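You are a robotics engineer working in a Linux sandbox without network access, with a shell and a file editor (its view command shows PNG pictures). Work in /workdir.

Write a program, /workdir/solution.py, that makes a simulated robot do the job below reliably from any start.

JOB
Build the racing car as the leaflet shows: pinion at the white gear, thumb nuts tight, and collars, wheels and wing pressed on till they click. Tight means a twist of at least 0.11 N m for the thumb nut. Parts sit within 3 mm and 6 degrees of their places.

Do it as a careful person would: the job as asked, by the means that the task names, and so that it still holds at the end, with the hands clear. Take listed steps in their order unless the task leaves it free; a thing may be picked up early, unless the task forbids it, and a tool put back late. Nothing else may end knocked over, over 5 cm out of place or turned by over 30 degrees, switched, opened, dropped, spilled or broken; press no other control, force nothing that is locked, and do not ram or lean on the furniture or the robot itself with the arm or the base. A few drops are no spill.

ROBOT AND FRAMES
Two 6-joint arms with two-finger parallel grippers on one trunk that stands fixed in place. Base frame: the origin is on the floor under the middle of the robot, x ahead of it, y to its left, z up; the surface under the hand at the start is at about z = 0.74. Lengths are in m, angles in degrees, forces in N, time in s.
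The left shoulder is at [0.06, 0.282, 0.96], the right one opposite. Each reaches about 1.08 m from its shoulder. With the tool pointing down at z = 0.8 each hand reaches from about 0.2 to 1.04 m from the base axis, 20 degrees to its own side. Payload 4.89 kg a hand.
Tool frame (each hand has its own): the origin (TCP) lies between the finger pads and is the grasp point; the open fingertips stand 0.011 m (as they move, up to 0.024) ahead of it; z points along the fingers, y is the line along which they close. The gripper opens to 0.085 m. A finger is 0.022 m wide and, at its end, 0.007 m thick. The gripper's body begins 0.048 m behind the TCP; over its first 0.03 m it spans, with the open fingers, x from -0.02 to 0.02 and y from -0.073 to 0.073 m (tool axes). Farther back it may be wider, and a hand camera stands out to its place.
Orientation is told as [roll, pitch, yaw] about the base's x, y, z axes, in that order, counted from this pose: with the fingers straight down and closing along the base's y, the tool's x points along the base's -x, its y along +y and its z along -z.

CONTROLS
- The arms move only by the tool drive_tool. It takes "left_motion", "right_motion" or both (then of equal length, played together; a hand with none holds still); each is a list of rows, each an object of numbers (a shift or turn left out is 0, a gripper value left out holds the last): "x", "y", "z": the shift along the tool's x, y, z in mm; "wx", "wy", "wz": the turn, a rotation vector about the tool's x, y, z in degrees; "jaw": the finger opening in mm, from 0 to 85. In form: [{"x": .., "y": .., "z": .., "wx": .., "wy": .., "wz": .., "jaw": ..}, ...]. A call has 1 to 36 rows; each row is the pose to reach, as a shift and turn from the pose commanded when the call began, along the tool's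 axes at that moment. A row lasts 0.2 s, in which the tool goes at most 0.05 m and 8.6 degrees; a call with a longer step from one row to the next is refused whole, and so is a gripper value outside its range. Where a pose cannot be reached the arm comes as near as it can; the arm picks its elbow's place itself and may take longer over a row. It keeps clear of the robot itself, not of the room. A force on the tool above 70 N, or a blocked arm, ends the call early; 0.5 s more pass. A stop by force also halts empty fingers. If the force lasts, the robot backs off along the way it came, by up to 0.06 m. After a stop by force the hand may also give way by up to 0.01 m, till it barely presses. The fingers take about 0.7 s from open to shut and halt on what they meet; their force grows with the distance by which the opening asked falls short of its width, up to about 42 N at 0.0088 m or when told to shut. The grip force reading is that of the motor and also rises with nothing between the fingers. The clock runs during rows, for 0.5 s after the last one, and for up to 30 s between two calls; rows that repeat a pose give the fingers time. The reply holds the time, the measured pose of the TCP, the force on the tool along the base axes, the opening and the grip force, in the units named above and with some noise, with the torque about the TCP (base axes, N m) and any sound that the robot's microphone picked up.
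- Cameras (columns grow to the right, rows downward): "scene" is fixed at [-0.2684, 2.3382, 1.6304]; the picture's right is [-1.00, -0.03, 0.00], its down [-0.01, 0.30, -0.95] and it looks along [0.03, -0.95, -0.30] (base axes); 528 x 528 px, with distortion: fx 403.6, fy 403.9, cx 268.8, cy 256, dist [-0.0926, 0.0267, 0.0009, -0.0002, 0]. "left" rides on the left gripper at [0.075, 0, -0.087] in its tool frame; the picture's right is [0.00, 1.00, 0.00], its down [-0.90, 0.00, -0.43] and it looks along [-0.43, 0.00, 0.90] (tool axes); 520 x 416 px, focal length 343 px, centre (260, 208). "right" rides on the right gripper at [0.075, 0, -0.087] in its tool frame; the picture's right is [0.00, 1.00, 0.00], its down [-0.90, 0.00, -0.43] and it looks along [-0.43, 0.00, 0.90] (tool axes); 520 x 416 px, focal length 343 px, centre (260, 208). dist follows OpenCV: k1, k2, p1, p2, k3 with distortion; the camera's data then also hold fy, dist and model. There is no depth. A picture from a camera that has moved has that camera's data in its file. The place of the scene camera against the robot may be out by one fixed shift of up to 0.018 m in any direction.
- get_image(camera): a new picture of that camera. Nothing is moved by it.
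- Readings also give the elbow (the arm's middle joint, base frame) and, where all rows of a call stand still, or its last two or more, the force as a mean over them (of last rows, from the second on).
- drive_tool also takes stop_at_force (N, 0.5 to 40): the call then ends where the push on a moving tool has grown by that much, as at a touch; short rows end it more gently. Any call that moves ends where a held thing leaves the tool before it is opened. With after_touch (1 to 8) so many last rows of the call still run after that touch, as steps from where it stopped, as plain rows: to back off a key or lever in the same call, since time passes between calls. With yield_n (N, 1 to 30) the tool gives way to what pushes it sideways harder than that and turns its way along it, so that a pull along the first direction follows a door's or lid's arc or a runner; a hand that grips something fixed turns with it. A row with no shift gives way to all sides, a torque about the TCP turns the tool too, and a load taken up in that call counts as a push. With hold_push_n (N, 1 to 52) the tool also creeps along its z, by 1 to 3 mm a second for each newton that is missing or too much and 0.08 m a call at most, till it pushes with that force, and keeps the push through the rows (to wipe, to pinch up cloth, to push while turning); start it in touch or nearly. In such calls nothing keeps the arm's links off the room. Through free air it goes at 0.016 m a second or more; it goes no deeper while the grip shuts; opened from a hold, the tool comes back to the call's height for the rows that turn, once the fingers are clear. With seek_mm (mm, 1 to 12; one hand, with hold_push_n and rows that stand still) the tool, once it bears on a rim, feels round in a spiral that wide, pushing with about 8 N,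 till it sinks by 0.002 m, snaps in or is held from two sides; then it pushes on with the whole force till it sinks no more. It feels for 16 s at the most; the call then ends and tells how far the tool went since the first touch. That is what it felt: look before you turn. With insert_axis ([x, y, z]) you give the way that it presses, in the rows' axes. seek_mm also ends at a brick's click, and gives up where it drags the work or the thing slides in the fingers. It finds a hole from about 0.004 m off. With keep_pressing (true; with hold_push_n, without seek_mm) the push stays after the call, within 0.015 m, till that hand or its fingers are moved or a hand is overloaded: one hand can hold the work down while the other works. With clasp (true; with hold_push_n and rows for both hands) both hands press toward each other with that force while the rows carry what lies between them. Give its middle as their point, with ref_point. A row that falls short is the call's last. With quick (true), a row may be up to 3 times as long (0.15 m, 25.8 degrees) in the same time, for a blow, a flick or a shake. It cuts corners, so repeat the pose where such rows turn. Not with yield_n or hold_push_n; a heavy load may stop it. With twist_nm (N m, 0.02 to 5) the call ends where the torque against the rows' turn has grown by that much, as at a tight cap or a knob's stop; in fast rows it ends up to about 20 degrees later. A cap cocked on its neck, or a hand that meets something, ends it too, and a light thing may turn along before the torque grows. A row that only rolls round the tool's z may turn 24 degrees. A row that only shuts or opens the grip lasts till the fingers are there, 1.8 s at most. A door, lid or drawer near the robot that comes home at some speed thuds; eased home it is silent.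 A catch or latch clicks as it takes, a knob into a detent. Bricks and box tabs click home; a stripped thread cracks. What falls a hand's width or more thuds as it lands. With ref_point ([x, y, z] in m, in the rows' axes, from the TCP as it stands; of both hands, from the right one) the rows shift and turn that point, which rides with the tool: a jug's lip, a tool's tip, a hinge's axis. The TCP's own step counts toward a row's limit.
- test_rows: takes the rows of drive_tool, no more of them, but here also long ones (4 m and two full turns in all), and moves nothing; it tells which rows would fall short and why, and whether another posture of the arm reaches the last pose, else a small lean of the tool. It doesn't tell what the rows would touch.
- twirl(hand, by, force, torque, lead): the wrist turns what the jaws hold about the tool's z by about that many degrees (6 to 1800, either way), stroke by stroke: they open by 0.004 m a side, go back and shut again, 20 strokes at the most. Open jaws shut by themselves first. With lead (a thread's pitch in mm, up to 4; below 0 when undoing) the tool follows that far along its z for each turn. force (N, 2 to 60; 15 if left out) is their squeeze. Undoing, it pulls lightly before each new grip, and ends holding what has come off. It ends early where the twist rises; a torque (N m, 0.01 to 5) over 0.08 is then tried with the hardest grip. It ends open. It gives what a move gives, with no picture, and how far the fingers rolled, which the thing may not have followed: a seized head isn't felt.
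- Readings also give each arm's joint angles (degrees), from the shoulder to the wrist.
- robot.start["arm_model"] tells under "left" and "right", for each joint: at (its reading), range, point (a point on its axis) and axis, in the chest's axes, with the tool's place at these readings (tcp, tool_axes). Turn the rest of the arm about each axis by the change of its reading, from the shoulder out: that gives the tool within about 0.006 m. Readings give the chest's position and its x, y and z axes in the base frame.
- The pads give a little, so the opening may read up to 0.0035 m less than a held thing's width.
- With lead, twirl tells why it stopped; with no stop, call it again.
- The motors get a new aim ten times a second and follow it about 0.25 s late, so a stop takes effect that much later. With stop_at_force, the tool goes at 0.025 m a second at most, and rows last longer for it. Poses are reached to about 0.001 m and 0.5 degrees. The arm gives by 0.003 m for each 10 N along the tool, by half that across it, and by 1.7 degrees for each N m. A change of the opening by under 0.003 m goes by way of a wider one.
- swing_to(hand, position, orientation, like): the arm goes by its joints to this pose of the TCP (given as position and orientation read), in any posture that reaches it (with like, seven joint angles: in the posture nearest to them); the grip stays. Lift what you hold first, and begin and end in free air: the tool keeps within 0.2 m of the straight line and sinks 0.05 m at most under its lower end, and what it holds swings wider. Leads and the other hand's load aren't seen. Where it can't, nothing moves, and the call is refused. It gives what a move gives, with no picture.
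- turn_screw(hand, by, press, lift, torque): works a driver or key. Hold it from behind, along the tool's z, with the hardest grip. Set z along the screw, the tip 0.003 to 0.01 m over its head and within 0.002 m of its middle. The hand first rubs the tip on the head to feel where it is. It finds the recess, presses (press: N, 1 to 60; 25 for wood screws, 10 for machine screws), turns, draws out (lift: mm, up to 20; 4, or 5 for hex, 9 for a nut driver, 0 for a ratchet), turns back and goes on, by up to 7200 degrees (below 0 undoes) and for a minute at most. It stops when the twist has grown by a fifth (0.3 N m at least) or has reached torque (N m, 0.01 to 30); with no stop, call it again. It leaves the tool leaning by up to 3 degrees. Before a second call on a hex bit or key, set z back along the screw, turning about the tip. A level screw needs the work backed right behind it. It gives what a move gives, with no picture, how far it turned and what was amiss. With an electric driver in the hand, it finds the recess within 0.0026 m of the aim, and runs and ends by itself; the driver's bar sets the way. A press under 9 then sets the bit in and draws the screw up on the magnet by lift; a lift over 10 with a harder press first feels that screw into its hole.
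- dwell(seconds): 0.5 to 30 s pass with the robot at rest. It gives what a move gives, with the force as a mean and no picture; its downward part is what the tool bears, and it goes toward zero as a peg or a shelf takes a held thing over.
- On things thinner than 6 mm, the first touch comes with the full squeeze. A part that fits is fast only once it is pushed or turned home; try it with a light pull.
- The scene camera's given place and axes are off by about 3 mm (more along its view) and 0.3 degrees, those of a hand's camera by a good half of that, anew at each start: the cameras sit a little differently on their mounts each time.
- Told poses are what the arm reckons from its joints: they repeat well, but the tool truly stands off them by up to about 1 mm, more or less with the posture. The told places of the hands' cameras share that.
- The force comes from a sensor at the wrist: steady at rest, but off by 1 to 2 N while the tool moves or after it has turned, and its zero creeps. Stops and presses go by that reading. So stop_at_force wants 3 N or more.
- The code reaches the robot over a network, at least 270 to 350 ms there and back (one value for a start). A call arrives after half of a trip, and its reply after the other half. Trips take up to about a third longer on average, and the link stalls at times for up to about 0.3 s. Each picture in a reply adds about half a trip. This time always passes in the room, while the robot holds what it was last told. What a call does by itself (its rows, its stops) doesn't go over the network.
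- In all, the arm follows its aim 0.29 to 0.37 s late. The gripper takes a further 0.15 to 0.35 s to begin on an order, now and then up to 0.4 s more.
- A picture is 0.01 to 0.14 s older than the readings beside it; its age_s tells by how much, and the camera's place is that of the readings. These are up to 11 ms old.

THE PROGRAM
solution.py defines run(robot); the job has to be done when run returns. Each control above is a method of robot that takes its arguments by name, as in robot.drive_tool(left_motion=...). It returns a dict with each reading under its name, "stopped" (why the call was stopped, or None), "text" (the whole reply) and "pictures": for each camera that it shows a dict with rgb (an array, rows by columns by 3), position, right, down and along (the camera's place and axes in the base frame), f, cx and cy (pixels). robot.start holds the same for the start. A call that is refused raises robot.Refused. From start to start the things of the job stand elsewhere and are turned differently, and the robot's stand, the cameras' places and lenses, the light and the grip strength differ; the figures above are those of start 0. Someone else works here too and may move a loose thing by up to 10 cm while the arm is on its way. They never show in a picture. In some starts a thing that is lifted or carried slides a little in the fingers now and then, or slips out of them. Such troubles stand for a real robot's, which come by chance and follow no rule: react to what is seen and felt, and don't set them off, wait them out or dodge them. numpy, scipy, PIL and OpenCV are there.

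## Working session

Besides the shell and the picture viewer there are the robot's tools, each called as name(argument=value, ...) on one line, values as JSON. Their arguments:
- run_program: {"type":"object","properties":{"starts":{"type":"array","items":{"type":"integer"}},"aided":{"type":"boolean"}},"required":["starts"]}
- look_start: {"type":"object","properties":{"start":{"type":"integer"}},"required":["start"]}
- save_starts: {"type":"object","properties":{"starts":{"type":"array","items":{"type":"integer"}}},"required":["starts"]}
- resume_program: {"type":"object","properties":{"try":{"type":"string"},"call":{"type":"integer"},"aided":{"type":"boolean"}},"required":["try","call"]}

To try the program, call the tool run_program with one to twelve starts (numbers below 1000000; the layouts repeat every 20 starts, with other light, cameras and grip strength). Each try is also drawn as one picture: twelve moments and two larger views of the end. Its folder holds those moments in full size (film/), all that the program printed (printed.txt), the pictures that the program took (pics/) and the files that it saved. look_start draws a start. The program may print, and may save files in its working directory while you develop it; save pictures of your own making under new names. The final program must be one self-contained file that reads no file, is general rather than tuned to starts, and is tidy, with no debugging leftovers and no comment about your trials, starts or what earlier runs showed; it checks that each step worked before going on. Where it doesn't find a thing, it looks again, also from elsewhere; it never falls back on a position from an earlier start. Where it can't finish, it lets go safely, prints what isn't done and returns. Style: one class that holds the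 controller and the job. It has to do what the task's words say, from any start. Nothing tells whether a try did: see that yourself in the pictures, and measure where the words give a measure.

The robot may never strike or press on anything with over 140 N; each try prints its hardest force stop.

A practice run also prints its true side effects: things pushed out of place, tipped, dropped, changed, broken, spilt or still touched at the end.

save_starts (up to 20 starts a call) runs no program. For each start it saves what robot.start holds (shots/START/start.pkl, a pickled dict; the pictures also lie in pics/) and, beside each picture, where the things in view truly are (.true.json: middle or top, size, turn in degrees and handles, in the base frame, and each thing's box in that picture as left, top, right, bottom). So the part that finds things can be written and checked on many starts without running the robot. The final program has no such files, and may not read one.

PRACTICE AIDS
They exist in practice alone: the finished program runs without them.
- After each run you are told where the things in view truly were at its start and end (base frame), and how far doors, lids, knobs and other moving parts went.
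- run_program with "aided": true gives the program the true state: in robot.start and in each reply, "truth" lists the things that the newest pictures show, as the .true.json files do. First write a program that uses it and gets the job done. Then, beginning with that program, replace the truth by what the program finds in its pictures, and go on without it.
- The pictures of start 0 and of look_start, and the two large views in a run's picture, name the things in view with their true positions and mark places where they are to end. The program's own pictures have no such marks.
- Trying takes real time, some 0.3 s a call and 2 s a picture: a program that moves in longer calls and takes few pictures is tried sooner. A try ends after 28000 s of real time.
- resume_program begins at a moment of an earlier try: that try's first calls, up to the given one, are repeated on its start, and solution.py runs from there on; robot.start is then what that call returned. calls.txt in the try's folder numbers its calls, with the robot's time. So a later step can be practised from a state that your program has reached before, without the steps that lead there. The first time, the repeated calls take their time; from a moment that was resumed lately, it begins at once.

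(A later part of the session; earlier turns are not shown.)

run_program(starts=[123,124,125,127,128,129,130,131,132,133,138,139], aided=true)

```text
start 123: the program ran to its end; ended at 1318 s after 467 calls; force stops 0; side effects: none; picture: runs/014_start123/film.png
truly, at the start (base frame, m): electric motor middle [0.517, 0.301, 0.758], turned -106.0 degrees; steering servo middle [0.432, 0.155, 0.755], turned -136.0 degrees; radio receiver middle [0.857, 0.263, 0.747], turned 107.0 degrees; flat battery middle [0.636, -0.409, 0.749], turned -139.0 degrees; battery brace middle [0.391, -0.176, 0.746], turned 16.0 degrees; foam bumper middle [0.633, 0.349, 0.748], turned -8.0 degrees; rear wing middle [0.766, 0.179, 0.753], turned -92.0 degrees; thumb nut middle [0.814, -0.417, 0.745], turned 103.0 degrees; post collar middle [0.548, 0.188, 0.744], turned -89.0 degrees; narrow foam wheel middle [0.506, 0.095, 0.765], turned -180.0 degrees; wide foam wheel middle [0.7, 0.212, 0.765], turned 172.0 degrees; thumb nut middle [0.709, -0.321, 0.745], turned 24.0 degrees; post collar middle [0.545, -0.241, 0.744], turned -124.0 degrees; narrow foam wheel middle [0.652, -0.232, 0.765], turned -1.0 degrees; wide foam wheel middle [0.73, -0.186, 0.765], turned 7.0 degrees; chock middle [0.652, -0.232, 0.744], turned -91.0 degrees
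truly, at the end (base frame, m): electric motor middle [0.705, -0.045, 0.787], turned -90.0 degrees; steering servo middle [0.562, -0.04, 0.783], turned -90.0 degrees; radio receiver middle [0.602, -0.02, 0.775], turned -90.0 degrees; speed controller middle [0.601, -0.061, 0.778], turned -90.0 degrees; flat battery middle [0.652, -0.041, 0.777], turned 90.0 degrees; battery brace middle [0.652, -0.04, 0.792], turned -90.0 degrees; rear wing middle [0.754, -0.04, 0.823], turned -90.0 degrees; thumb nut middle [0.651, 0.015, 0.797], turned 63.0 degrees; wide foam wheel middle [0.73, 0.024, 0.783], turned 180.0 degrees; thumb nut middle [0.651, -0.095, 0.797], turned -60.0 degrees; narrow foam wheel middle [0.534, -0.11, 0.783], turned 0.0 degrees; wide foam wheel middle [0.73, -0.105, 0.783], turned 0.0 degrees; bump stop middle [0.6, -0.498, 0.746], turned -90.0 degrees; threaded collar middle [0.6, -0.56, 0.744], turned -90.0 degrees; shock body middle [0.624, -0.625, 0.762], turned -90.0 degrees; shock rest middle [0.61, -0.625, 0.752], turned -90.0 degrees
receiver ok DROP search jam14 regrip
wing ok jam14 regrip
The car is built.

start 124: the program ran to its end; ended at 1037 s after 322 calls; force stops 0; side effects: none; picture: runs/014_start124/film.png
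truly, at the start (base frame, m): electric motor middle [0.897, -0.208, 0.758], turned -120.0 degrees; steering servo middle [0.574, -0.085, 0.755], turned -15.0 degrees; radio receiver middle [0.678, 0.023, 0.747], turned 157.0 degrees; speed controller middle [0.643, -0.246, 0.75], turned -129.0 degrees; flat battery middle [0.719, -0.182, 0.749], turned -89.0 degrees; battery brace middle [0.823, -0.419, 0.746], turned -109.0 degrees; foam bumper middle [0.577, 0.179, 0.748], turned 2.0 degrees; rear wing middle [0.923, 0.12, 0.753], turned -90.0 degrees; thumb nut middle [0.892, -0.395, 0.745], turned -103.0 degrees; post collar middle [0.672, 0.117, 0.744], turned 177.0 degrees; narrow foam wheel middle [0.617, 0.072, 0.765], turned -144.0 degrees; wide foam wheel middle [0.865, 0.092, 0.765], turned 174.0 degrees; thumb nut middle [0.975, -0.411, 0.745], turned -127.0 degrees; post collar middle [0.732, -0.413, 0.744], turned -2.0 degrees; narrow foam wheel middle [0.738, -0.288, 0.765], turned -5.0 degrees; wide foam wheel middle [0.876, -0.295, 0.765], turned -16.0 degrees
truly, at the end (base frame, m): electric motor middle [0.855, -0.096, 0.787], turned -90.0 degrees; steering servo middle [0.713, -0.09, 0.783], turned -90.0 degrees; speed controller middle [0.752, -0.11, 0.778], turned 90.0 degrees; flat battery middle [0.801, -0.091, 0.777], turned 90.0 degrees; battery brace middle [0.802, -0.09, 0.792], turned -90.0 degrees; foam bumper middle [0.654, -0.091, 0.775], turned -90.0 degrees; rear wing middle [0.905, -0.091, 0.823], turned -90.0 degrees; thumb nut middle [0.801, -0.145, 0.797], turned 166.0 degrees; narrow foam wheel middle [0.685, -0.021, 0.783], turned 180.0 degrees; wide foam wheel middle [0.88, -0.026, 0.783], turned 180.0 degrees; thumb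 nut middle [0.802, -0.035, 0.797], turned -94.0 degrees; narrow foam wheel middle [0.684, -0.159, 0.783], turned 0.0 degrees; wide foam wheel middle [0.88, -0.155, 0.783], turned 0.0 degrees
nut ok relay
bumper ok jam
wing ok jam
The car is built.

start 125: the program ran to its end; ended at 1338 s after 469 calls; force stops 0; side effects: none; picture: runs/014_start125/film.png
truly, at the start (base frame, m): electric motor middle [0.488, 0.164, 0.758], turned 20.0 degrees; steering servo middle [0.54, 0.051, 0.755], turned 137.0 degrees; radio receiver middle [0.993, 0.271, 0.747], turned -121.0 degrees; speed controller middle [0.845, -0.378, 0.75], turned -58.0 degrees; flat battery middle [0.604, -0.318, 0.749], turned 106.0 degrees; battery brace middle [0.815, -0.299, 0.746], turned 174.0 degrees; foam bumper middle [0.614, 0.339, 0.748], turned 168.0 degrees; rear wing middle [0.867, 0.258, 0.753], turned -90.0 degrees; thumb nut middle [0.749, -0.253, 0.745], turned -7.0 degrees; post collar middle [0.669, 0.263, 0.744], turned -120.0 degrees; narrow foam wheel middle [0.712, 0.158, 0.765], turned -177.0 degrees; wide foam wheel middle [0.806, 0.197, 0.765], turned 156.0 degrees; thumb nut middle [0.735, -0.105, 0.745], turned -149.0 degrees; narrow foam wheel middle [0.758, -0.168, 0.765], turned 18.0 degrees; wide foam wheel middle [0.676, -0.111, 0.765], turned -36.0 degrees; bump stop middle [0.7, -0.448, 0.746], turned -90.0 degrees
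truly, at the end (base frame, m): electric motor middle [0.806, 0.005, 0.787], turned -90.0 degrees; steering servo middle [0.663, 0.009, 0.783], turned -90.0 degrees; radio receiver middle [0.702, 0.031, 0.775], turned -90.0 degrees; speed controller middle [0.701, -0.011, 0.778], turned 90.0 degrees; flat battery middle [0.752, 0.01, 0.777], turned -90.0 degrees; battery brace middle [0.752, 0.01, 0.792], turned -90.0 degrees; foam bumper middle [0.604, 0.009, 0.775], turned 90.0 degrees; rear wing middle [0.855, 0.009, 0.823], turned -91.0 degrees; thumb nut middle [0.752, 0.065, 0.797], turned 154.0 degrees; narrow foam wheel middle [0.635, 0.079, 0.783], turned 180.0 degrees; wide foam wheel middle [0.83, 0.074, 0.783], turned 180.0 degrees; thumb nut middle [0.751, -0.045, 0.797], turned 16.0 degrees; narrow foam wheel middle [0.634, -0.059, 0.783], turned 0.0 degrees; wide foam wheel middle [0.83, -0.055, 0.783], turned 0.0 degrees; bump stop middle [0.7, -0.448, 0.746], turned -90.0 degrees; threaded collar middle [0.7, -0.51, 0.744], turned -90.0 degrees
receiver ok relay jam14 regrip
battery ok pick-failed gone search
nut ok jam13
wing ok jam
The car is built.

start 127: the program did not end by itself; ended at 803 s after 208 calls; force stops 0; side effects: none; picture: runs/014_start127/film.png
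truly, at the start (base frame, m): electric motor middle [0.759, 0.382, 0.758], turned 80.0 degrees; steering servo middle [0.582, 0.12, 0.755], turned 85.0 degrees; speed controller middle [0.737, -0.183, 0.75], turned 88.0 degrees; flat battery middle [0.768, -0.102, 0.749], turned 167.0 degrees; battery brace middle [0.742, -0.367, 0.746], turned 156.0 degrees; foam bumper middle [0.726, 0.119, 0.748], turned -159.0 degrees; rear wing middle [0.871, 0.244, 0.753], turned -89.0 degrees; thumb nut middle [0.89, -0.227, 0.745], turned 162.0 degrees; narrow foam wheel middle [0.665, 0.202, 0.765], turned -171.0 degrees; wide foam wheel middle [0.802, 0.249, 0.765], turned 174.0 degrees; thumb nut middle [0.852, -0.379, 0.745], turned -51.0 degrees; narrow foam wheel middle [0.659, -0.221, 0.765], turned -18.0 degrees; wide foam wheel middle [0.807, -0.234, 0.765], turned -26.0 degrees; chock middle [0.665, 0.202, 0.744], turned -81.0 degrees; chock middle [0.659, -0.221, 0.744], turned -108.0 degrees; chock middle [0.74, 0.215, 0.744], turned -90.0 degrees
truly, at the end (base frame, m): electric motor middle [0.806, 0.006, 0.787], turned -90.0 degrees; steering servo middle [0.663, 0.009, 0.783], turned -89.0 degrees; radio receiver middle [0.702, 0.031, 0.775], turned -89.0 degrees; speed controller middle [0.702, -0.01, 0.778], turned 91.0 degrees; flat battery middle [0.752, 0.011, 0.777], turned -89.0 degrees; battery brace middle [0.752, 0.011, 0.792], turned -90.0 degrees; foam bumper middle [0.604, 0.009, 0.775], turned 90.0 degrees; rear wing middle [0.871, 0.244, 0.753], turned -89.0 degrees; thumb nut middle [0.753, -0.044, 0.797], turned 144.0 degrees; post collar middle [0.447, 0.162, 0.744], turned -41.0 degrees; narrow foam wheel middle [0.665, 0.202,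 0.765], turned -171.0 degrees; wide foam wheel middle [0.802, 0.249, 0.765], turned 174.0 degrees; thumb nut middle [0.751, 0.066, 0.797], turned -165.0 degrees; narrow foam wheel middle [0.659, -0.221, 0.765], turned -18.0 degrees; wide foam wheel middle [0.807, -0.234, 0.765], turned -26.0 degrees; chock middle [0.659, -0.221, 0.744], turned -108.0 degrees
servo ok regrip

start 128: the program ran to its end; ended at 1504 s after 563 calls; force stops 0; side effects: none; picture: runs/014_start128/film.png
truly, at the start (base frame, m): electric motor middle [0.729, 0.317, 0.758], turned -70.0 degrees; steering servo middle [0.919, 0.304, 0.755], turned 165.0 degrees; radio receiver middle [0.743, 0.112, 0.747], turned 27.0 degrees; speed controller middle [1.005, -0.325, 0.75], turned 0.0 degrees; flat battery middle [0.511, -0.196, 0.749], turned -50.0 degrees; battery brace middle [0.774, -0.348, 0.746], turned -179.0 degrees; foam bumper middle [0.647, 0.103, 0.748], turned -4.0 degrees; rear wing middle [0.835, 0.188, 0.753], turned -64.0 degrees; thumb nut middle [0.865, -0.204, 0.745], turned -123.0 degrees; post collar middle [0.625, 0.261, 0.744], turned -46.0 degrees; narrow foam wheel middle [0.546, 0.069, 0.765], turned 146.0 degrees; wide foam wheel middle [0.799, 0.085, 0.765], turned -177.0 degrees; thumb nut middle [0.91, -0.402, 0.745], turned 47.0 degrees; post collar middle [0.593, -0.225, 0.744], turned -148.0 degrees; narrow foam wheel middle [0.623, -0.151, 0.765], turned -20.0 degrees; wide foam wheel middle [0.848, -0.149, 0.765], turned 5.0 degrees
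truly, at the end (base frame, m): electric motor middle [0.806, -0.045, 0.787], turned -90.0 degrees; speed controller middle [0.701, -0.06, 0.778], turned 90.0 degrees; flat battery middle [0.752, -0.04, 0.777], turned 90.0 degrees; battery brace middle [0.752, -0.04, 0.792], turned 90.0 degrees; foam bumper middle [0.604, -0.04, 0.775], turned -91.0 degrees; rear wing middle [0.855, -0.04, 0.823], turned -90.0 degrees; thumb nut middle [0.751, -0.095, 0.797], turned 138.0 degrees; wide foam wheel middle [0.83, 0.024, 0.783], turned 180.0 degrees; thumb nut middle [0.752, 0.015, 0.797], turned 9.0 degrees; narrow foam wheel middle [0.634, -0.109, 0.783], turned 0.0 degrees; wide foam wheel middle [0.83, -0.105, 0.783], turned 0.0 degrees; bump stop middle [0.7, -0.498, 0.746], turned -90.0 degrees; threaded collar middle [0.7, -0.56, 0.744], turned -90.0 degrees
controller ok relay DROP search regrip jam3
nut ok jam7
nut ok jam14 regrip jam14 regrip jam10
The car is built.

start 129: the program ran to its end; ended at 1043 s after 325 calls; force stops 0; side effects: none; picture: runs/014_start129/film.png
truly, at the start (base frame, m): electric motor middle [0.462, 0.072, 0.758], turned 78.0 degrees; steering servo middle [0.686, 0.016, 0.755], turned -8.0 degrees; radio receiver middle [0.601, 0.183, 0.747], turned -164.0 degrees; speed controller middle [0.607, -0.351, 0.75], turned 178.0 degrees; flat battery middle [0.384, -0.155, 0.749], turned 128.0 degrees; battery brace middle [0.529, -0.471, 0.746], turned -21.0 degrees; foam bumper middle [0.589, 0.281, 0.748], turned -89.0 degrees; rear wing middle [0.744, 0.185, 0.753], turned -4.0 degrees; thumb nut middle [0.733, -0.307, 0.745], turned -170.0 degrees; post collar middle [0.487, 0.178, 0.744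], turned 134.0 degrees; narrow foam wheel middle [0.548, 0.067, 0.765], turned -179.0 degrees; wide foam wheel middle [0.702, 0.087, 0.765], turned -167.0 degrees; thumb nut middle [0.683, -0.27, 0.745], turned 51.0 degrees; narrow foam wheel middle [0.519, -0.235, 0.765], turned 22.0 degrees; wide foam wheel middle [0.672, -0.329, 0.765], turned 36.0 degrees; chock middle [0.672, -0.329, 0.744], turned -54.0 degrees
truly, at the end (base frame, m): electric motor middle [0.706, -0.096, 0.787], turned -90.0 degrees; steering servo middle [0.563, -0.09, 0.783], turned -90.0 degrees; radio receiver middle [0.601, -0.07, 0.775], turned -90.0 degrees; speed controller middle [0.601, -0.111, 0.778], turned 90.0 degrees; flat battery middle [0.651, -0.09, 0.777], turned -90.0 degrees; battery brace middle [0.651, -0.09, 0.792], turned -91.0 degrees; foam bumper middle [0.504, -0.09, 0.775], turned 90.0 degrees; rear wing middle [0.754, -0.09, 0.823], turned -90.0 degrees; thumb nut middle [0.651, -0.035, 0.797], turned 144.0 degrees; narrow foam wheel middle [0.534, -0.021, 0.783], turned 180.0 degrees; wide foam wheel middle [0.73, -0.026, 0.783], turned 180.0 degrees; thumb nut middle [0.651, -0.145, 0.797], turned -42.0 degrees; narrow foam wheel middle [0.534, -0.16, 0.783], turned 0.0 degrees; wide foam wheel middle [0.73, -0.155, 0.783], turned 0.0 degrees; bump stop middle [0.6, -0.548, 0.746], turned -90.0 degrees; threaded collar middle [0.6, -0.61, 0.744], turned -90.0 degrees
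wing ok jam5
The car is built.

start 130: the program ran to its end; ended at 1020 s after 310 calls; force stops 0; side effects: none; picture: runs/014_start130/film.png
truly, at the start (base frame, m): electric motor middle [0.607, 0.329, 0.758], turned -77.0 degrees; steering servo middle [0.449, 0.106, 0.755], turned 167.0 degrees; flat battery middle [0.816, -0.418, 0.749], turned 101.0 degrees; battery brace middle [0.65, -0.402, 0.746], turned 54.0 degrees; foam bumper middle [0.751, 0.293, 0.748], turned 156.0 degrees; rear wing middle [0.722, 0.175, 0.753], turned -100.0 degrees; thumb nut middle [0.567, -0.221, 0.745], turned 58.0 degrees; narrow foam wheel middle [0.599, 0.071, 0.765], turned 157.0 degrees; wide foam wheel middle [0.678, 0.067, 0.765], turned 159.0 degrees; thumb nut middle [0.753, -0.224, 0.745], turned -87.0 degrees; narrow foam wheel middle [0.512, -0.203, 0.765], turned -4.0 degrees; wide foam wheel middle [0.584, -0.165, 0.765], turned -21.0 degrees; chock middle [0.584, -0.165, 0.744], turned -111.0 degrees; racing car chassis middle [0.626, -0.04, 0.792], turned -90.0 degrees; chock middle [0.512, -0.203, 0.744], turned -94.0 degrees; chock middle [0.64, 0.165, 0.744], turned -90.0 degrees
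truly, at the end (base frame, m): electric motor middle [0.706, -0.045, 0.787], turned -89.0 degrees; steering servo middle [0.562, -0.041, 0.783], turned -90.0 degrees; radio receiver middle [0.601, -0.02, 0.775], turned -90.0 degrees; speed controller middle [0.601, -0.061, 0.778], turned 90.0 degrees; flat battery middle [0.651, -0.04, 0.777], turned -90.0 degrees; battery brace middle [0.651, -0.04, 0.792], turned -90.0 degrees; foam bumper middle [0.503, -0.04, 0.775], turned 90.0 degrees; rear wing middle [0.754, -0.04, 0.823], turned -90.0 degrees; thumb nut middle [0.651, -0.095, 0.797], turned 26.0 degrees; narrow foam wheel middle [0.534, 0.029, 0.783], turned 180.0 degrees; wide foam wheel middle [0.73, 0.024, 0.783], turned 180.0 degrees; thumb nut middle [0.651, 0.015, 0.797], turned 165.0 degrees; narrow foam wheel middle [0.534, -0.11, 0.783], turned 0.0 degrees; wide foam wheel middle [0.73, -0.105, 0.783], turned 0.0 degrees; bump stop middle [0.6, -0.498, 0.746], turned -90.0 degrees; threaded collar middle [0.6, -0.56, 0.744], turned -90.0 degrees
motor ok jam
The car is built.

start 131: the program did not end by itself; ended at 305 s after 125 calls; force stops 0; side effects: none; picture: runs/014_start131/film.png
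truly, at the start (base frame, m): electric motor middle [0.716, 0.09, 0.758], turned -163.0 degrees; steering servo middle [0.732, 0.254, 0.755], turned -75.0 degrees; radio receiver middle [0.873, 0.272, 0.747], turned 28.0 degrees; speed controller middle [0.593, -0.154, 0.75], turned 8.0 degrees; flat battery middle [0.769, -0.138, 0.749], turned -110.0 degrees; battery brace middle [0.694, -0.386, 0.746], turned -24.0 degrees; foam bumper middle [0.607, 0.232, 0.748], turned -110.0 degrees; rear wing middle [0.8, 0.278, 0.753], turned 105.0 degrees; thumb nut middle [0.664, -0.298, 0.745], turned -25.0 degrees; post collar middle [0.668, 0.326, 0.744], turned -67.0 degrees; narrow foam wheel middle [0.624, 0.109, 0.765], turned 166.0 degrees; wide foam wheel middle [0.753, 0.169, 0.765], turned 179.0 degrees; thumb nut middle [0.848, -0.349, 0.745], turned -151.0 degrees; post collar middle [0.506, -0.219, 0.744], turned 163.0 degrees; narrow foam wheel middle [0.576, -0.257, 0.765], turned -10.0 degrees; wide foam wheel middle [0.676, -0.192, 0.765], turned -4.0 degrees
truly, at the end (base frame, m): electric motor middle [0.756, -0.045, 0.787], turned -90.0 degrees; steering servo middle [0.613, -0.04, 0.783], turned -90.0 degrees; radio receiver middle [0.652, -0.019, 0.775], turned -90.0 degrees; speed controller middle [0.652, -0.06, 0.778], turned -90.0 degrees; flat battery middle [0.771, -0.154, 0.749], turned -104.0 degrees; battery brace middle [0.694, -0.386, 0.746], turned -24.0 degrees; foam bumper middle [0.607, 0.232, 0.748], turned -110.0 degrees; rear wing middle [0.8, 0.278, 0.753], turned 105.0 degrees; thumb nut middle [0.664, -0.298, 0.745], turned -25.0 degrees; narrow foam wheel middle [0.624, 0.109, 0.765], turned 166.0 degrees; wide foam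 wheel middle [0.753, 0.169, 0.765], turned 179.0 degrees; thumb nut middle [0.848, -0.349, 0.745], turned -151.0 degrees; post collar middle [0.506, -0.219, 0.744], turned 163.0 degrees; narrow foam wheel middle [0.576, -0.257, 0.765], turned -10.0 degrees; wide foam wheel middle [0.676, -0.192, 0.765], turned -4.0 degrees; racing car leaflet middle [0.928, -0.025, 0.873], turned -90.0 degrees
controller ok DROP search

start 132: the program did not end by itself; ended at 130 s after 57 calls; force stops 0; side effects: none; picture: runs/014_start132/film.png
truly, at the start (base frame, m): electric motor middle [0.68, 0.148, 0.758], turned -78.0 degrees; steering servo middle [0.857, 0.372, 0.755], turned 97.0 degrees; radio receiver middle [0.79, 0.301, 0.747], turned -13.0 degrees; speed controller middle [0.637, -0.253, 0.75], turned 72.0 degrees; flat battery middle [0.563, -0.025, 0.749], turned -91.0 degrees; battery brace middle [0.739, -0.162, 0.746], turned 92.0 degrees; foam bumper middle [0.506, 0.225, 0.748], turned 148.0 degrees; rear wing middle [0.863, 0.269, 0.753], turned -94.0 degrees; thumb nut middle [0.796, -0.199, 0.745], turned 38.0 degrees; post collar middle [0.612, 0.243, 0.744], turned -158.0 degrees; narrow foam wheel middle [0.669, 0.266, 0.765], turned -179.0 degrees; wide foam wheel middle [0.769, 0.122, 0.765], turned 148.0 degrees; thumb nut middle [0.877, -0.331, 0.745], turned -6.0 degrees; post collar middle [0.673, -0.392, 0.744], turned -15.0 degrees; narrow foam wheel middle [0.647, -0.102, 0.765], turned 13.0 degrees; wide foam wheel middle [0.829, -0.143, 0.765], turned 21.0 degrees
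truly, at the end (base frame, m): electric motor middle [0.806, 0.005, 0.787], turned -90.0 degrees; steering servo middle [0.857, 0.372, 0.755], turned 97.0 degrees; radio receiver middle [0.79, 0.301, 0.747], turned -13.0 degrees; speed controller middle [0.635, -0.25, 0.75], turned 76.0 degrees; flat battery middle [0.563, -0.025, 0.749], turned -91.0 degrees; battery brace middle [0.739, -0.162, 0.746], turned 92.0 degrees; foam bumper middle [0.506, 0.225, 0.748], turned 148.0 degrees; rear wing middle [0.863, 0.269, 0.753], turned -94.0 degrees; thumb nut middle [0.796, -0.199, 0.745], turned 38.0 degrees; narrow foam wheel middle [0.669, 0.266, 0.765], turned -179.0 degrees; wide foam wheel middle [0.769, 0.122, 0.765], turned 148.0 degrees; narrow foam wheel middle [0.647, -0.102, 0.765], turned 13.0 degrees; wide foam wheel middle [0.829, -0.143, 0.765], turned 21.0 degrees; chock middle [0.647, -0.102, 0.744], turned -77.0 degrees; racing car chassis middle [0.726, 0.01, 0.792], turned -90.0 degrees; chock middle [0.829, -0.143, 0.744], turned -69.0 degrees

start 133: the program ran to its end; ended at 1115 s after 329 calls; force stops 0; side effects: none; picture: runs/014_start133/film.png
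truly, at the start (base frame, m): electric motor middle [0.414, 0.272, 0.758], turned -92.0 degrees; steering servo middle [0.605, 0.202, 0.755], turned -94.0 degrees; radio receiver middle [0.407, 0.346, 0.747], turned -66.0 degrees; speed controller middle [0.589, -0.057, 0.75], turned 106.0 degrees; flat battery middle [0.462, -0.237, 0.749], turned -156.0 degrees; battery brace middle [0.744, -0.02, 0.746], turned -89.0 degrees; foam bumper middle [0.626, 0.37, 0.748], turned -87.0 degrees; rear wing middle [0.768, 0.277, 0.753], turned -92.0 degrees; thumb nut middle [0.769, -0.239, 0.745], turned -54.0 degrees; post collar middle [0.531, 0.32, 0.744], turned 63.0 degrees; narrow foam wheel middle [0.523, 0.266, 0.765], turned 141.0 degrees; wide foam wheel middle [0.719, 0.176, 0.765], turned 175.0 degrees; thumb nut middle [0.801, -0.186, 0.745], turned 85.0 degrees; post collar middle [0.649, -0.245, 0.744], turned -92.0 degrees; narrow foam wheel middle [0.521, -0.076, 0.765], turned -31.0 degrees; wide foam wheel middle [0.658, -0.145, 0.765], turned 10.0 degrees
truly, at the end (base frame, m): electric motor middle [0.706, 0.055, 0.787], turned -90.0 degrees; steering servo middle [0.563, 0.06, 0.783], turned -90.0 degrees; radio receiver middle [0.601, 0.081, 0.775], turned -90.0 degrees; speed controller middle [0.601, 0.04, 0.778], turned 90.0 degrees; flat battery middle [0.651, 0.06, 0.777], turned -91.0 degrees; battery brace middle [0.651, 0.059, 0.792], turned 90.0 degrees; foam bumper middle [0.503, 0.06, 0.775], turned 90.0 degrees; rear wing middle [0.754, 0.06, 0.823], turned -90.0 degrees; thumb nut middle [0.652, 0.115, 0.797], turned -127.0 degrees; narrow foam wheel middle [0.535, 0.129, 0.783], turned 180.0 degrees; wide foam wheel middle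 [0.73, 0.124, 0.783], turned 180.0 degrees; thumb nut middle [0.651, 0.005, 0.797], turned 24.0 degrees; narrow foam wheel middle [0.534, -0.009, 0.783], turned 0.0 degrees; wide foam wheel middle [0.73, -0.005, 0.783], turned 0.0 degrees; shock body middle [0.624, -0.525, 0.762], turned -90.0 degrees; threaded collar middle [0.6, -0.46, 0.744], turned -90.0 degrees
motor ok pick-failed gone search
bumper ok jam
The car is built.

start 138: the program ran to its end; ended at 1089 s after 351 calls; force stops 0; side effects: none; picture: runs/014_start138/film.png
truly, at the start (base frame, m): electric motor middle [0.574, 0.231, 0.758], turned -133.0 degrees; steering servo middle [0.652, 0.235, 0.755], turned 66.0 degrees; radio receiver middle [0.833, 0.261, 0.747], turned 132.0 degrees; speed controller middle [0.743, -0.147, 0.75], turned 144.0 degrees; flat battery middle [0.65, -0.352, 0.749], turned -58.0 degrees; foam bumper middle [0.743, 0.283, 0.748], turned -39.0 degrees; rear wing middle [0.801, 0.133, 0.753], turned -76.0 degrees; thumb nut middle [0.858, -0.395, 0.745], turned 7.0 degrees; narrow foam wheel middle [0.529, 0.066, 0.765], turned 174.0 degrees; wide foam wheel middle [0.636, 0.081, 0.765], turned -149.0 degrees; thumb nut middle [0.879, -0.298, 0.745], turned 166.0 degrees; post collar middle [0.582, -0.278, 0.744], turned 93.0 degrees; narrow foam wheel middle [0.632, -0.2, 0.765], turned -7.0 degrees; wide foam wheel middle [0.751, -0.262, 0.765], turned 7.0 degrees; chock middle [0.69, 0.165, 0.744], turned -90.0 degrees; chock middle [0.636, 0.081, 0.744], turned -59.0 degrees
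truly, at the end (base frame, m): electric motor middle [0.756, -0.045, 0.787], turned -90.0 degrees; steering servo middle [0.613, -0.041, 0.783], turned -90.0 degrees; radio receiver middle [0.651, -0.02, 0.775], turned -90.0 degrees; speed controller middle [0.651, -0.06, 0.778], turned 90.0 degrees; flat battery middle [0.701, -0.041, 0.777], turned -90.0 degrees; battery brace middle [0.702, -0.04, 0.792], turned 90.0 degrees; foam bumper middle [0.554, -0.04, 0.775], turned -90.0 degrees; rear wing middle [0.805, -0.04, 0.823], turned -90.0 degrees; thumb nut middle [0.702, 0.015, 0.797], turned -101.0 degrees; narrow foam wheel middle [0.585, 0.029, 0.783], turned 180.0 degrees; wide foam wheel middle [0.78, 0.025, 0.783], turned 180.0 degrees; thumb nut middle [0.702, -0.095, 0.797], turned 75.0 degrees; narrow foam wheel middle [0.585, -0.109, 0.783], turned 0.0 degrees; wide foam wheel middle [0.78, -0.105, 0.783], turned 0.0 degrees; bump stop middle [0.65, -0.498, 0.746], turned -90.0 degrees; threaded collar middle [0.65, -0.56, 0.744], turned -90.0 degrees
receiver ok jam
nut ok relay jam
wing ok jam5
The car is built.

start 139: the program ran to its end; ended at 1136 s after 365 calls; force stops 0; side effects: none; picture: runs/014_start139/film.png
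truly, at the start (base frame, m): electric motor middle [0.481, 0.391, 0.758], turned 33.0 degrees; steering servo middle [0.47, 0.216, 0.755], turned 23.0 degrees; radio receiver middle [0.711, 0.171, 0.747], turned 53.0 degrees; speed controller middle [0.534, -0.095, 0.75], turned 51.0 degrees; flat battery middle [0.509, 0.063, 0.749], turned 51.0 degrees; battery brace middle [0.689, -0.051, 0.746], turned -177.0 degrees; foam bumper middle [0.582, 0.428, 0.748], turned -62.0 degrees; rear wing middle [0.804, 0.22, 0.753], turned -91.0 degrees; thumb nut middle [0.849, -0.24, 0.745], turned 169.0 degrees; post collar middle [0.488, 0.176, 0.744], turned -98.0 degrees; narrow foam wheel middle [0.571, 0.272, 0.765], turned 159.0 degrees; wide foam wheel middle [0.752, 0.318, 0.765], turned 177.0 degrees; thumb nut middle [0.938, -0.205, 0.745], turned -71.0 degrees; post collar middle [0.597, -0.173, 0.744], turned -160.0 degrees; narrow foam wheel middle [0.661, -0.142, 0.765], turned -18.0 degrees; wide foam wheel middle [0.781, -0.139, 0.765], turned -27.0 degrees
truly, at the end (base frame, m): electric motor middle [0.756, 0.054, 0.787], turned -90.0 degrees; radio receiver middle [0.652, 0.081, 0.775], turned -90.0 degrees; speed controller middle [0.651, 0.039, 0.778], turned 90.0 degrees; flat battery middle [0.701, 0.06, 0.777], turned -90.0 degrees; battery brace middle [0.702, 0.06, 0.792], turned 90.0 degrees; rear wing middle [0.805, 0.059, 0.823], turned -90.0 degrees; thumb nut middle [0.701, 0.005, 0.797], turned 100.0 degrees; wide foam wheel middle [0.78, 0.124, 0.783], turned 180.0 degrees; thumb nut middle [0.702, 0.115, 0.797], turned -51.0 degrees; wide foam wheel middle [0.78, -0.006, 0.783], turned 0.0 degrees; shock body middle [0.674,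 -0.525, 0.762], turned -90.0 degrees; threaded collar middle [0.65, -0.46, 0.744], turned -90.0 degrees; chock middle [0.57, 0.273, 0.744], turned -111.0 degrees; bump stop middle [0.65, -0.398, 0.746], turned -90.0 degrees; shock rest middle [0.66, -0.525, 0.752], turned -90.0 degrees
nut ok relay
bumper ok jam
wing ok jam10
The car is built.
```

```bash
cd /workdir; ls; ls -d runs/* tries/* 2>/dev/null | tail -30; wc -l src/*.py
```

```text
__pycache__
a.txt
ba.py
base.py
col.py
dev1.py
dev2.py
dev_base.py
dev_clumsy.py
dv.py
ed.py
fin.py
fit_ch.py
fit_f.py
fit_p.py
inh.py
jam.py
mk.sh
mont.py
mounts.npy
o.png
old
pics
runs
shots
solution.py
src
src_012
src_014
st.sh
start0
t1.py
t10.py
t11.py
t12.py
t13.py
t14.py
t2.py
t3.py
t4.py
t4a.txt
t4b.txt
t5.py
t6.py
t7.py
t8.pkl
t8.py
t9.py
truth.py
u.py
v
whites.pkl
runs/008_start16
runs/008_start17
runs/008_start18
runs/008_start19
runs/009_start0
runs/010_start0
runs/010_start16
runs/010_start6
runs/010_start8
runs/011_start0
runs/012_start1
runs/012_start15
runs/012_start2
runs/012_start6
runs/013_start100
runs/013_start103
runs/013_start107
runs/013_start109
runs/014_start123
runs/014_start124
runs/014_start125
runs/014_start127
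runs/014_start128
runs/014_start129
runs/014_start130
runs/014_start131
runs/014_start132
runs/014_start133
runs/014_start138
runs/014_start139
  202 src/a_geo.py
  132 src/b_models.py
  441 src/c_vision.py
  331 src/d_plan.py
  448 src/e_job.py
 1554 total
```

```bash
cd /workdir; cat src/a_geo.py src/b_models.py
```

```text
"""Builds the 1:12 racing car of the leaflet with two arms and their hand cameras.

Lengths are in mm and angles in degrees.  A pose is a 4 x 4 matrix.  The car's frame has
its origin on top of the chassis plate, x towards the white gear, y to the rear, z up.
"""
import functools
import heapq
import itertools
from types import SimpleNamespace

import cv2
import numpy as np
from scipy.spatial import ConvexHull
from scipy.spatial.transform import Rotation

HANDS = ("left", "right")
EX, EY, EZ = np.eye(3)


# ---------------------------------------------------------------- poses

def shift(x=0.0, y=0.0, z=0.0):
    pose = np.eye(4)
    pose[:3, 3] = x, y, z
    return pose


def turn(x=0.0, y=0.0, z=0.0):
    """The turn by the rotation vector (x, y, z)."""
    pose = np.eye(4)
    pose[:3, :3] = cv2.Rodrigues(np.radians([x, y, z]))[0]
    return pose


def inverse(pose):
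    out = np.eye(4)
    out[:3, :3] = pose[:3, :3].T
    out[:3, 3] = -pose[:3, 3] @ pose[:3, :3]
    return out


def apply(pose, points):
    return points @ pose[:3, :3].T + pose[:3, 3]


def rotation_vector(pose):
    return Rotation.from_matrix(pose[:3, :3]).as_rotvec(degrees=True)


def gap(a, b):
    """Distance and angle between two poses."""
    cosine = (np.sum(a[:3, :3] * b[:3, :3]) - 1) / 2
    return np.linalg.norm(a[:3, 3] - b[:3, 3]), np.degrees(np.arccos(np.clip(cosine, -1, 1)))


def between(a, b, step, swing):
    """Evenly spaced poses after a, up to and including b."""
    length, angle = gap(a, b)
    count = int(np.ceil(max(length / step, angle / swing, 1)))
    move = inverse(a) @ b
    vector = rotation_vector(move)
    return [a @ shift(*(move[:3, 3] * k / count)) @ turn(*(vector * k / count))
            for k in range(1, count + 1)]


def heading(vector):
    return np.degrees(np.arctan2(vector[1], vector[0]))


# ---------------------------------------------------------------- solid models

def box(xs, ys, zs, colour):
    return np.array(list(itertools.product(xs, ys, zs)), float), colour


def prism(outline, axis, ends, colour):
    """A convex outline in the two other axes, drawn out along one axis."""
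    return np.vstack([np.insert(np.array(outline, float), axis, end, 1) for end in ends]), colour


def lathe(centre, axis, profile, colour):
    """A convex body of revolution; the profile lists (place along the axis, radius)."""
    sides = 32 if max(radius for _, radius in profile) > 5 else 16
    angles = np.arange(sides) * 2 * np.pi / sides
    circle = np.c_[np.cos(angles), np.sin(angles)] * (1 + 1.6 / sides ** 2)
    return np.vstack([np.insert(centre + radius * circle, axis, at, 1)
                      for at, radius in profile]), colour


def rod(centre, radius, axis, ends, colour):
    return lathe(centre, axis, [(end, radius) for end in ends], colour)


def rounded(half_x, half_y, radius):
    return [((half_x - radius + radius * np.cos(a)) * sx, (half_y - radius + radius * np.sin(a)) * sy)
            for a in np.linspace(0, np.pi / 2, 5) for sx in (-1, 1) for sy in (-1, 1)]


def mirrored(*solids, axis=0):
    flip = 1 - 2 * np.eye(3)[axis]
    return [(points * side, colour) for points, colour in solids for side in (1, flip)]


def make_shape(*solids, spacing=2.0):
    """A union of coloured convex solids, with samples of its edges and of its skin."""
    hulls = [ConvexHull(points) for points, _ in solids]
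    planes = [np.unique(hull.equations.round(5), axis=0) for hull in hulls]
    shape = SimpleNamespace(solids=[points for points, _ in solids],
                            colours=np.array([colour for _, colour in solids]),
                            planes=np.vstack(planes).astype(np.float32),
                            first_plane=np.cumsum([0] + [len(p) for p in planes[:-1]]))
    shape.corners = np.vstack(shape.solids)
    shape.radius = np.linalg.norm(shape.corners, axis=1).max()
    sample_edges(shape, hulls, spacing)
    sample_skin(shape, hulls, spacing * 1.5)
    shape.points = np.vstack([shape.skin, shape.edge[shape.edge_sharp], shape.corners])
    return shape


def sample_edges(shape, hulls, spacing):
    rows = []
    for index, hull in enumerate(hulls):
        for face, corner in itertools.product(range(len(hull.simplices)), range(3)):
            other = hull.neighbors[face, corner]
            normals = hull.equations[[face, other], :3]
            if other < face or normals[0] @ normals[1] > 0.9999:
                continue
            a, b = hull.points[np.delete(hull.simplices[face], corner)]
            length = np.linalg.norm(b - a)
            count = max(1, int(length / spacing))
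            rows += [[*(a + (b - a) * (k + 0.5) / count), *((b - a) / length), *normals.ravel(), index]
                     for k in range(count)]
    rows = np.array(rows)
    alike = shape.colours[rows[:, 12].astype(int), None] == shape.colours
    across = 0.2 * (rows[:, 6:9] - rows[:, 9:12])
    flush = np.minimum(depths(shape, rows[:, :3] + across), depths(shape, rows[:, :3] - across)) < -0.02
    rows = rows[~(flush & alike).any(1)]
    shape.edge, shape.edge_along, shape.side_a, shape.side_b = np.split(rows[:, :12], 4, axis=1)
    shape.edge_sharp = np.sum(shape.side_a * shape.side_b, 1) < 0.6


def sample_skin(shape, hulls, spacing):
    faces = np.vstack([hull.points[hull.simplices] for hull in hulls])
    normals = np.vstack([hull.equations[:, :3] for hull in hulls])
    owner = np.repeat(np.arange(len(hulls)), [len(hull.simplices) for hull in hulls])
    sides = faces[:, 1:] - faces[:, :1]
    area = np.cumsum(np.linalg.norm(np.cross(sides[:, 0], sides[:, 1]), axis=1) / 2)
    chosen = np.searchsorted(area, np.arange(0.5, area[-1] / spacing ** 2) * spacing ** 2)
    mix = np.arange(len(chosen))[:, None] * [0.7549, 0.5698] % 1
    mix = np.where(mix.sum(1, keepdims=True) > 1, 1 - mix, mix)
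    points = faces[chosen, 0] + np.einsum("nk,nkd->nd", mix, sides[chosen])
    outside = distance(shape, points + 0.03 * normals[chosen]) > 0
    shape.skin, shape.skin_normal = points[outside], normals[chosen][outside]
    shape.skin_colour = shape.colours[owner[chosen][outside]]


def depths(shape, points):
    """For each point and solid, how far the point lies outside the solid's faces."""
    heights = points.astype(np.float32) @ shape.planes[:, :3].T + shape.planes[:, 3]
    return np.maximum.reduceat(heights, shape.first_plane, axis=1)


def distance(shape, points):
    return depths(shape, points).min(1)


def lowest(shape, pose):
    return apply(pose, shape.corners)[:, 2].min()


def hides(shape, points, eye, grow=-0.04):
    """Which points the shape, grown by so much, hides from the eye."""
    normals, offsets = shape.planes[:, :3], shape.planes[:, 3] - np.float32(grow)
    near = points.astype(np.float32) @ normals.T + offsets
    slope = near - (normals @ eye.astype(np.float32) + offsets)
    cut = near / np.where(np.abs(slope) < 1e-6, np.float32(1e-6), slope)
    enter = np.maximum.reduceat(np.where(slope > -1e-6, cut, 0), shape.first_plane, axis=1)
    leave = np.minimum.reduceat(np.where(slope > -1e-6, 1, cut), shape.first_plane, axis=1)
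    return (np.maximum(enter, 0) < np.minimum(leave, 1)).any(1)


def thinned(index, most):
    return index if len(index) <= most else index[np.linspace(0, len(index) - 1, most).astype(int)]


def edges_seen(shape, eye, most):
    """Indices of edge samples that show from the eye, and which of them are outline."""
    sight = eye - shape.edge
    front_a, front_b = (np.einsum("nd,nd->n", sight, side) > 0 for side in (shape.side_a, shape.side_b))
    outline = front_a != front_b
    index = thinned(np.flatnonzero(outline | (front_a & shape.edge_sharp)), most)
    index = index[~hides(shape, shape.edge[index], eye)]
    return index, outline[index]


def skin_seen(shape, eye, most):
    sight = eye - shape.skin
    facing = np.einsum("nd,nd->n", sight, shape.skin_normal) > 0.3 * np.linalg.norm(sight, axis=1)
    index = thinned(np.flatnonzero(facing & (shape.skin_colour != ANY)), most)
    return index[~hides(shape, shape.skin[index], eye)]


# ---------------------------------------------------------------- the kit

(BLACK, GREY, WHITE, RED, ORANGE, BRASS, YELLOW, GREEN, CYAN, BLUE, PURPLE,
 BENCH, BLUE_MAT, GREEN_MAT, ANY) = range(15)

TABLE_Z = 740.0
PLATE_Z = 767.7


def rim(x, y, half_x, half_y, wall, height, colour):
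    xs, ys = (x - half_x - wall, x + half_x + wall), (y - half_y - wall, y + half_y + wall)
    return [box((xs[0], xs[0] + wall), ys, (0, height), colour),
            box((xs[1] - wall, xs[1]), ys, (0, height), colour),
            box(xs, (ys[0], ys[0] + wall), (0, height), colour),
            box(xs, (ys[1] - wall, ys[1]), (0, height), colour)]


def both_sides(outline, middle=0.0):
    return [(middle + side * a, b) for a, b in outline for side in (-1, 1)]


CHASSIS = make_shape(
    prism(both_sides([(30, -79.7), (42, -65.8), (42, 120), (14, 136)]), 2, (-2.2, 0), GREY),
    box((-30, 30), (-136, -70), (-2.2, 0), GREY),
    box((-62, 62), (0, 52), (-2.2, 0), GREY),
    *rim(0, -60, 18.8, 8.8, 2.2, 6.3, ORANGE),
    *rim(-20.8, -24, 13.8, 10.8, 2.0, 3.5, GREY),
    *rim(20.8, -24, 16.8, 14.8, 2.0, 3.5, GREY),
    *mirrored(
        box((47.3, 50.5), (14.3, 37.7), (0, 5.2), ORANGE),
        box((22, 40), (50.2, 52), (0, 5.2), ORANGE),
        box((22, 40), (0, 1.8), (0, 5.2), ORANGE),
        box((25.5, 28.5), (68, 86), (0, 10.6), ORANGE),
        prism(both_sides([(13.7, 0), (13.7, 12), (11.2, 21.9), (5, 25.4)], 105), 0, (40, 45), ORANGE),
        rod((55, 26), 2.4, 2, (0, 32.7), ANY),
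        lathe((22, -122), 2, [(0, 3), (36.6, 3), (37.6, 2.2)], WHITE),
        prism([(14, -103), (14, -79), (53, -87), (53, -95)], 2, (0, 4), BLACK),
        prism([(20, 4), (26, 4), (49, 16), (49, 22), (20, 7)], 1, (-94.5, -87.5), BLACK),
        box((48, 55.5), (-95.8, -86.2), (3, 21.7), BLACK),
        rod((51.5, -91), 2.3, 2, (21.7, 29), ANY),
        rod((-91, 15), 2.6, 0, (55.5, 70.7), ANY),
        rod((105, 15), 2.6, 0, (45, 60), ANY)),
    *[prism([(80 + side * y, z) for y, z in [(7, 0), (7, 2), (20, 12.2), (20, 0)]], 0, (-21, 21), ORANGE)
      for side in (-1, 1)],
    box((-21, 21), (71, 89), (0, 2), ORANGE),
    rod((105, 15), 3, 0, (-40, 40), BLACK),
    rod((105, 15), 17.8, 0, (29.4, 35.6), WHITE),
    box((-6.7, 6.7), (121.7, 134.7), (0, 42), BLACK),
    box((-4, 4), (124.2, 132.2), (42, 52.2), ANY),
    spacing=3.0)

STAND = make_shape(box((-62, 62), (-29, 81), (-28, -24), WHITE), box((-52, 52), (-11, 63), (-24, 6), WHITE), spacing=8.0)
LEAFLETS = make_shape(*[prism([(168, -28), (325, 244), (355, 244), (390, -28)], 0, ends, WHITE)
                        for ends in ((-236, 236), (490, 700))], spacing=12.0)
CHOCK = make_shape(box((-24, 24), (-16, 16), (-25, -19), WHITE), spacing=4.0)


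def wheel_shape(half):
    return make_shape(lathe((0, 0), 0, [(-half, 20.4), (1.5 - half, 21.9), (half - 1.5, 21.9), (half, 20.4)], BLACK),
                      rod((0, 0), 17.6, 0, (-half - 0.1, half + 0.1), YELLOW))


SHAPES = dict(
    motor=make_shape(
        *mirrored(rod((0, 0), 17.6, 0, (17.5, 24), BLACK)),
        rod((0, 0), 17.6, 0, (-17.5, 17.5), PURPLE),
        rod((0, 0), 6.7, 0, (29.4, 35.4), BRASS)),
    controller=make_shape(
        prism(rounded(16, 14, 1.5), 2, (-10, 3), BLUE),
        prism(rounded(12.5, 12.5, 2), 2, (3, 10.2), BLACK), spacing=1.5),
    receiver=make_shape(
        prism(rounded(12.9, 9.9, 1.5), 2, (-7.3, 7.3), GREEN),
        box((-6.7, 7), (-5.7, 1.8), (7, 7.4), ANY),
        *[box((x - 1.9, x + 1.9), (4.6, 8.4), (7, 7.4), ANY) for x in (-7.5, -2.5, 2.5, 7.5)], spacing=1.5),
    servo=make_shape(
        box((-17.6, 17.6), (-7.6, 7.6), (-13, -5.6), BLACK),
        box((-17.6, 17.6), (-7.6, 7.6), (-5.6, 6), RED),
        box((-17.6, 17.6), (-7.6, 7.6), (6, 12.9), BLACK),
        prism(np.add(rounded(4, 9.1, 3.5), (8.8, -4.8)), 2, (15.3, 17.5), WHITE), spacing=1.5),
    battery=make_shape(
        prism(rounded(46.6, 23.6, 2.5), 2, (-9, 8.9), ANY),
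        prism(rounded(46.4, 23.4, 2.5), 2, (8, 9), WHITE)),
    brace=make_shape(
        prism(rounded(64, 8, 5.2), 2, (-2.5, 2.3), RED),
        prism(rounded(21.9, 6.9, 2.5), 2, (2.3, 8.5), RED),
        *mirrored(rod((55, 0), 3, 2, (-2.6, 2.4), ANY))),
    nut=make_shape(rod((0, 0), 8.15, 2, (-5, 5), BRASS), rod((0, 0), 2.6, 2, (-5.1, 5.1), ANY), spacing=1.0),
    bumper=make_shape(
        prism(rounded(48, 14, 8), 2, (-7.4, 7.4), GREY),
        *mirrored(rod((22, 0), 3.5, 2, (-7.5, 7.5), BLACK))),
    collar=make_shape(rod((0, 0), 6.9, 2, (-4.1, 4.1), CYAN), rod((0, 0), 3.6, 2, (-4.2, 4.2), ANY), spacing=1.0),
    narrow=wheel_shape(12.9),
    wide=wheel_shape(18.9),
    wing=make_shape(
        *mirrored(prism([(-17.3, -13), (17.3, -13), (17.3, 13), (13, 13), (-17.3, 7.2)], 0, (55, 57), WHITE)),
        prism([(-16, 3.5), (-16, 1.5), (3, 3), (3, 5)], 0, (-55, 55), RED),
        prism([(14.6, 10.9), (14.6, 8.9), (3, 3), (3, 5)], 0, (-55, 55), RED)),
)


# ---------------------------------------------------------------- the robot

OPEN = 85
CAMERA = shift(75, 0, -87) @ turn(y=-25.48) @ turn(z=90)


def tip_depth(jaw):
    """How far the fingertips stand ahead of the TCP at this opening."""
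    return np.sqrt(57.2 ** 2 - (jaw / 2 - 6) ** 2) - 32.7


def finger_solids(inner, tip):
    pad = [(x, z + tip - 20) for x, z in rounded(10.9, 20, 4.6) if z > 0] + both_sides([(11.05, tip - 37.5)])
    back = np.add([(5, -6), (11.7, -6), (13.7, -11), (13.7, -36), (5, -36)], (inner, tip))
    return mirrored(prism(pad, 1, (inner, inner + 6.7), BLACK), prism(back, 0, (-6.65, 6.65), BLACK), axis=1)


@functools.lru_cache(maxsize=None)
def gripper_shape(jaw):
    inner, tip = jaw / 2, tip_depth(jaw)
    linkage = [(inner + 1, tip - 37), (inner + 14, tip - 37), (inner + 32, tip - 48), (62 + 0.13 * jaw, -78),
               (50, -100), (12, -100), (inner, tip - 52)]
    return make_shape(*finger_solids(inner, tip),
                      *mirrored(prism(linkage, 0, (-13.5, 13.5), BLACK), axis=1),
                      box((-20, 20), (-inner - 14, inner + 14), (-80, tip - 50), BLACK),
                      prism(rounded(40, 44, 30), 2, (-300, -76), BLACK),
                      box((-56, 97), (-24, 24), (-122, -85), BLACK), spacing=8.0)


OPEN_FINGERS = make_shape(*finger_solids(42.86, 11.43), spacing=1.5)
```

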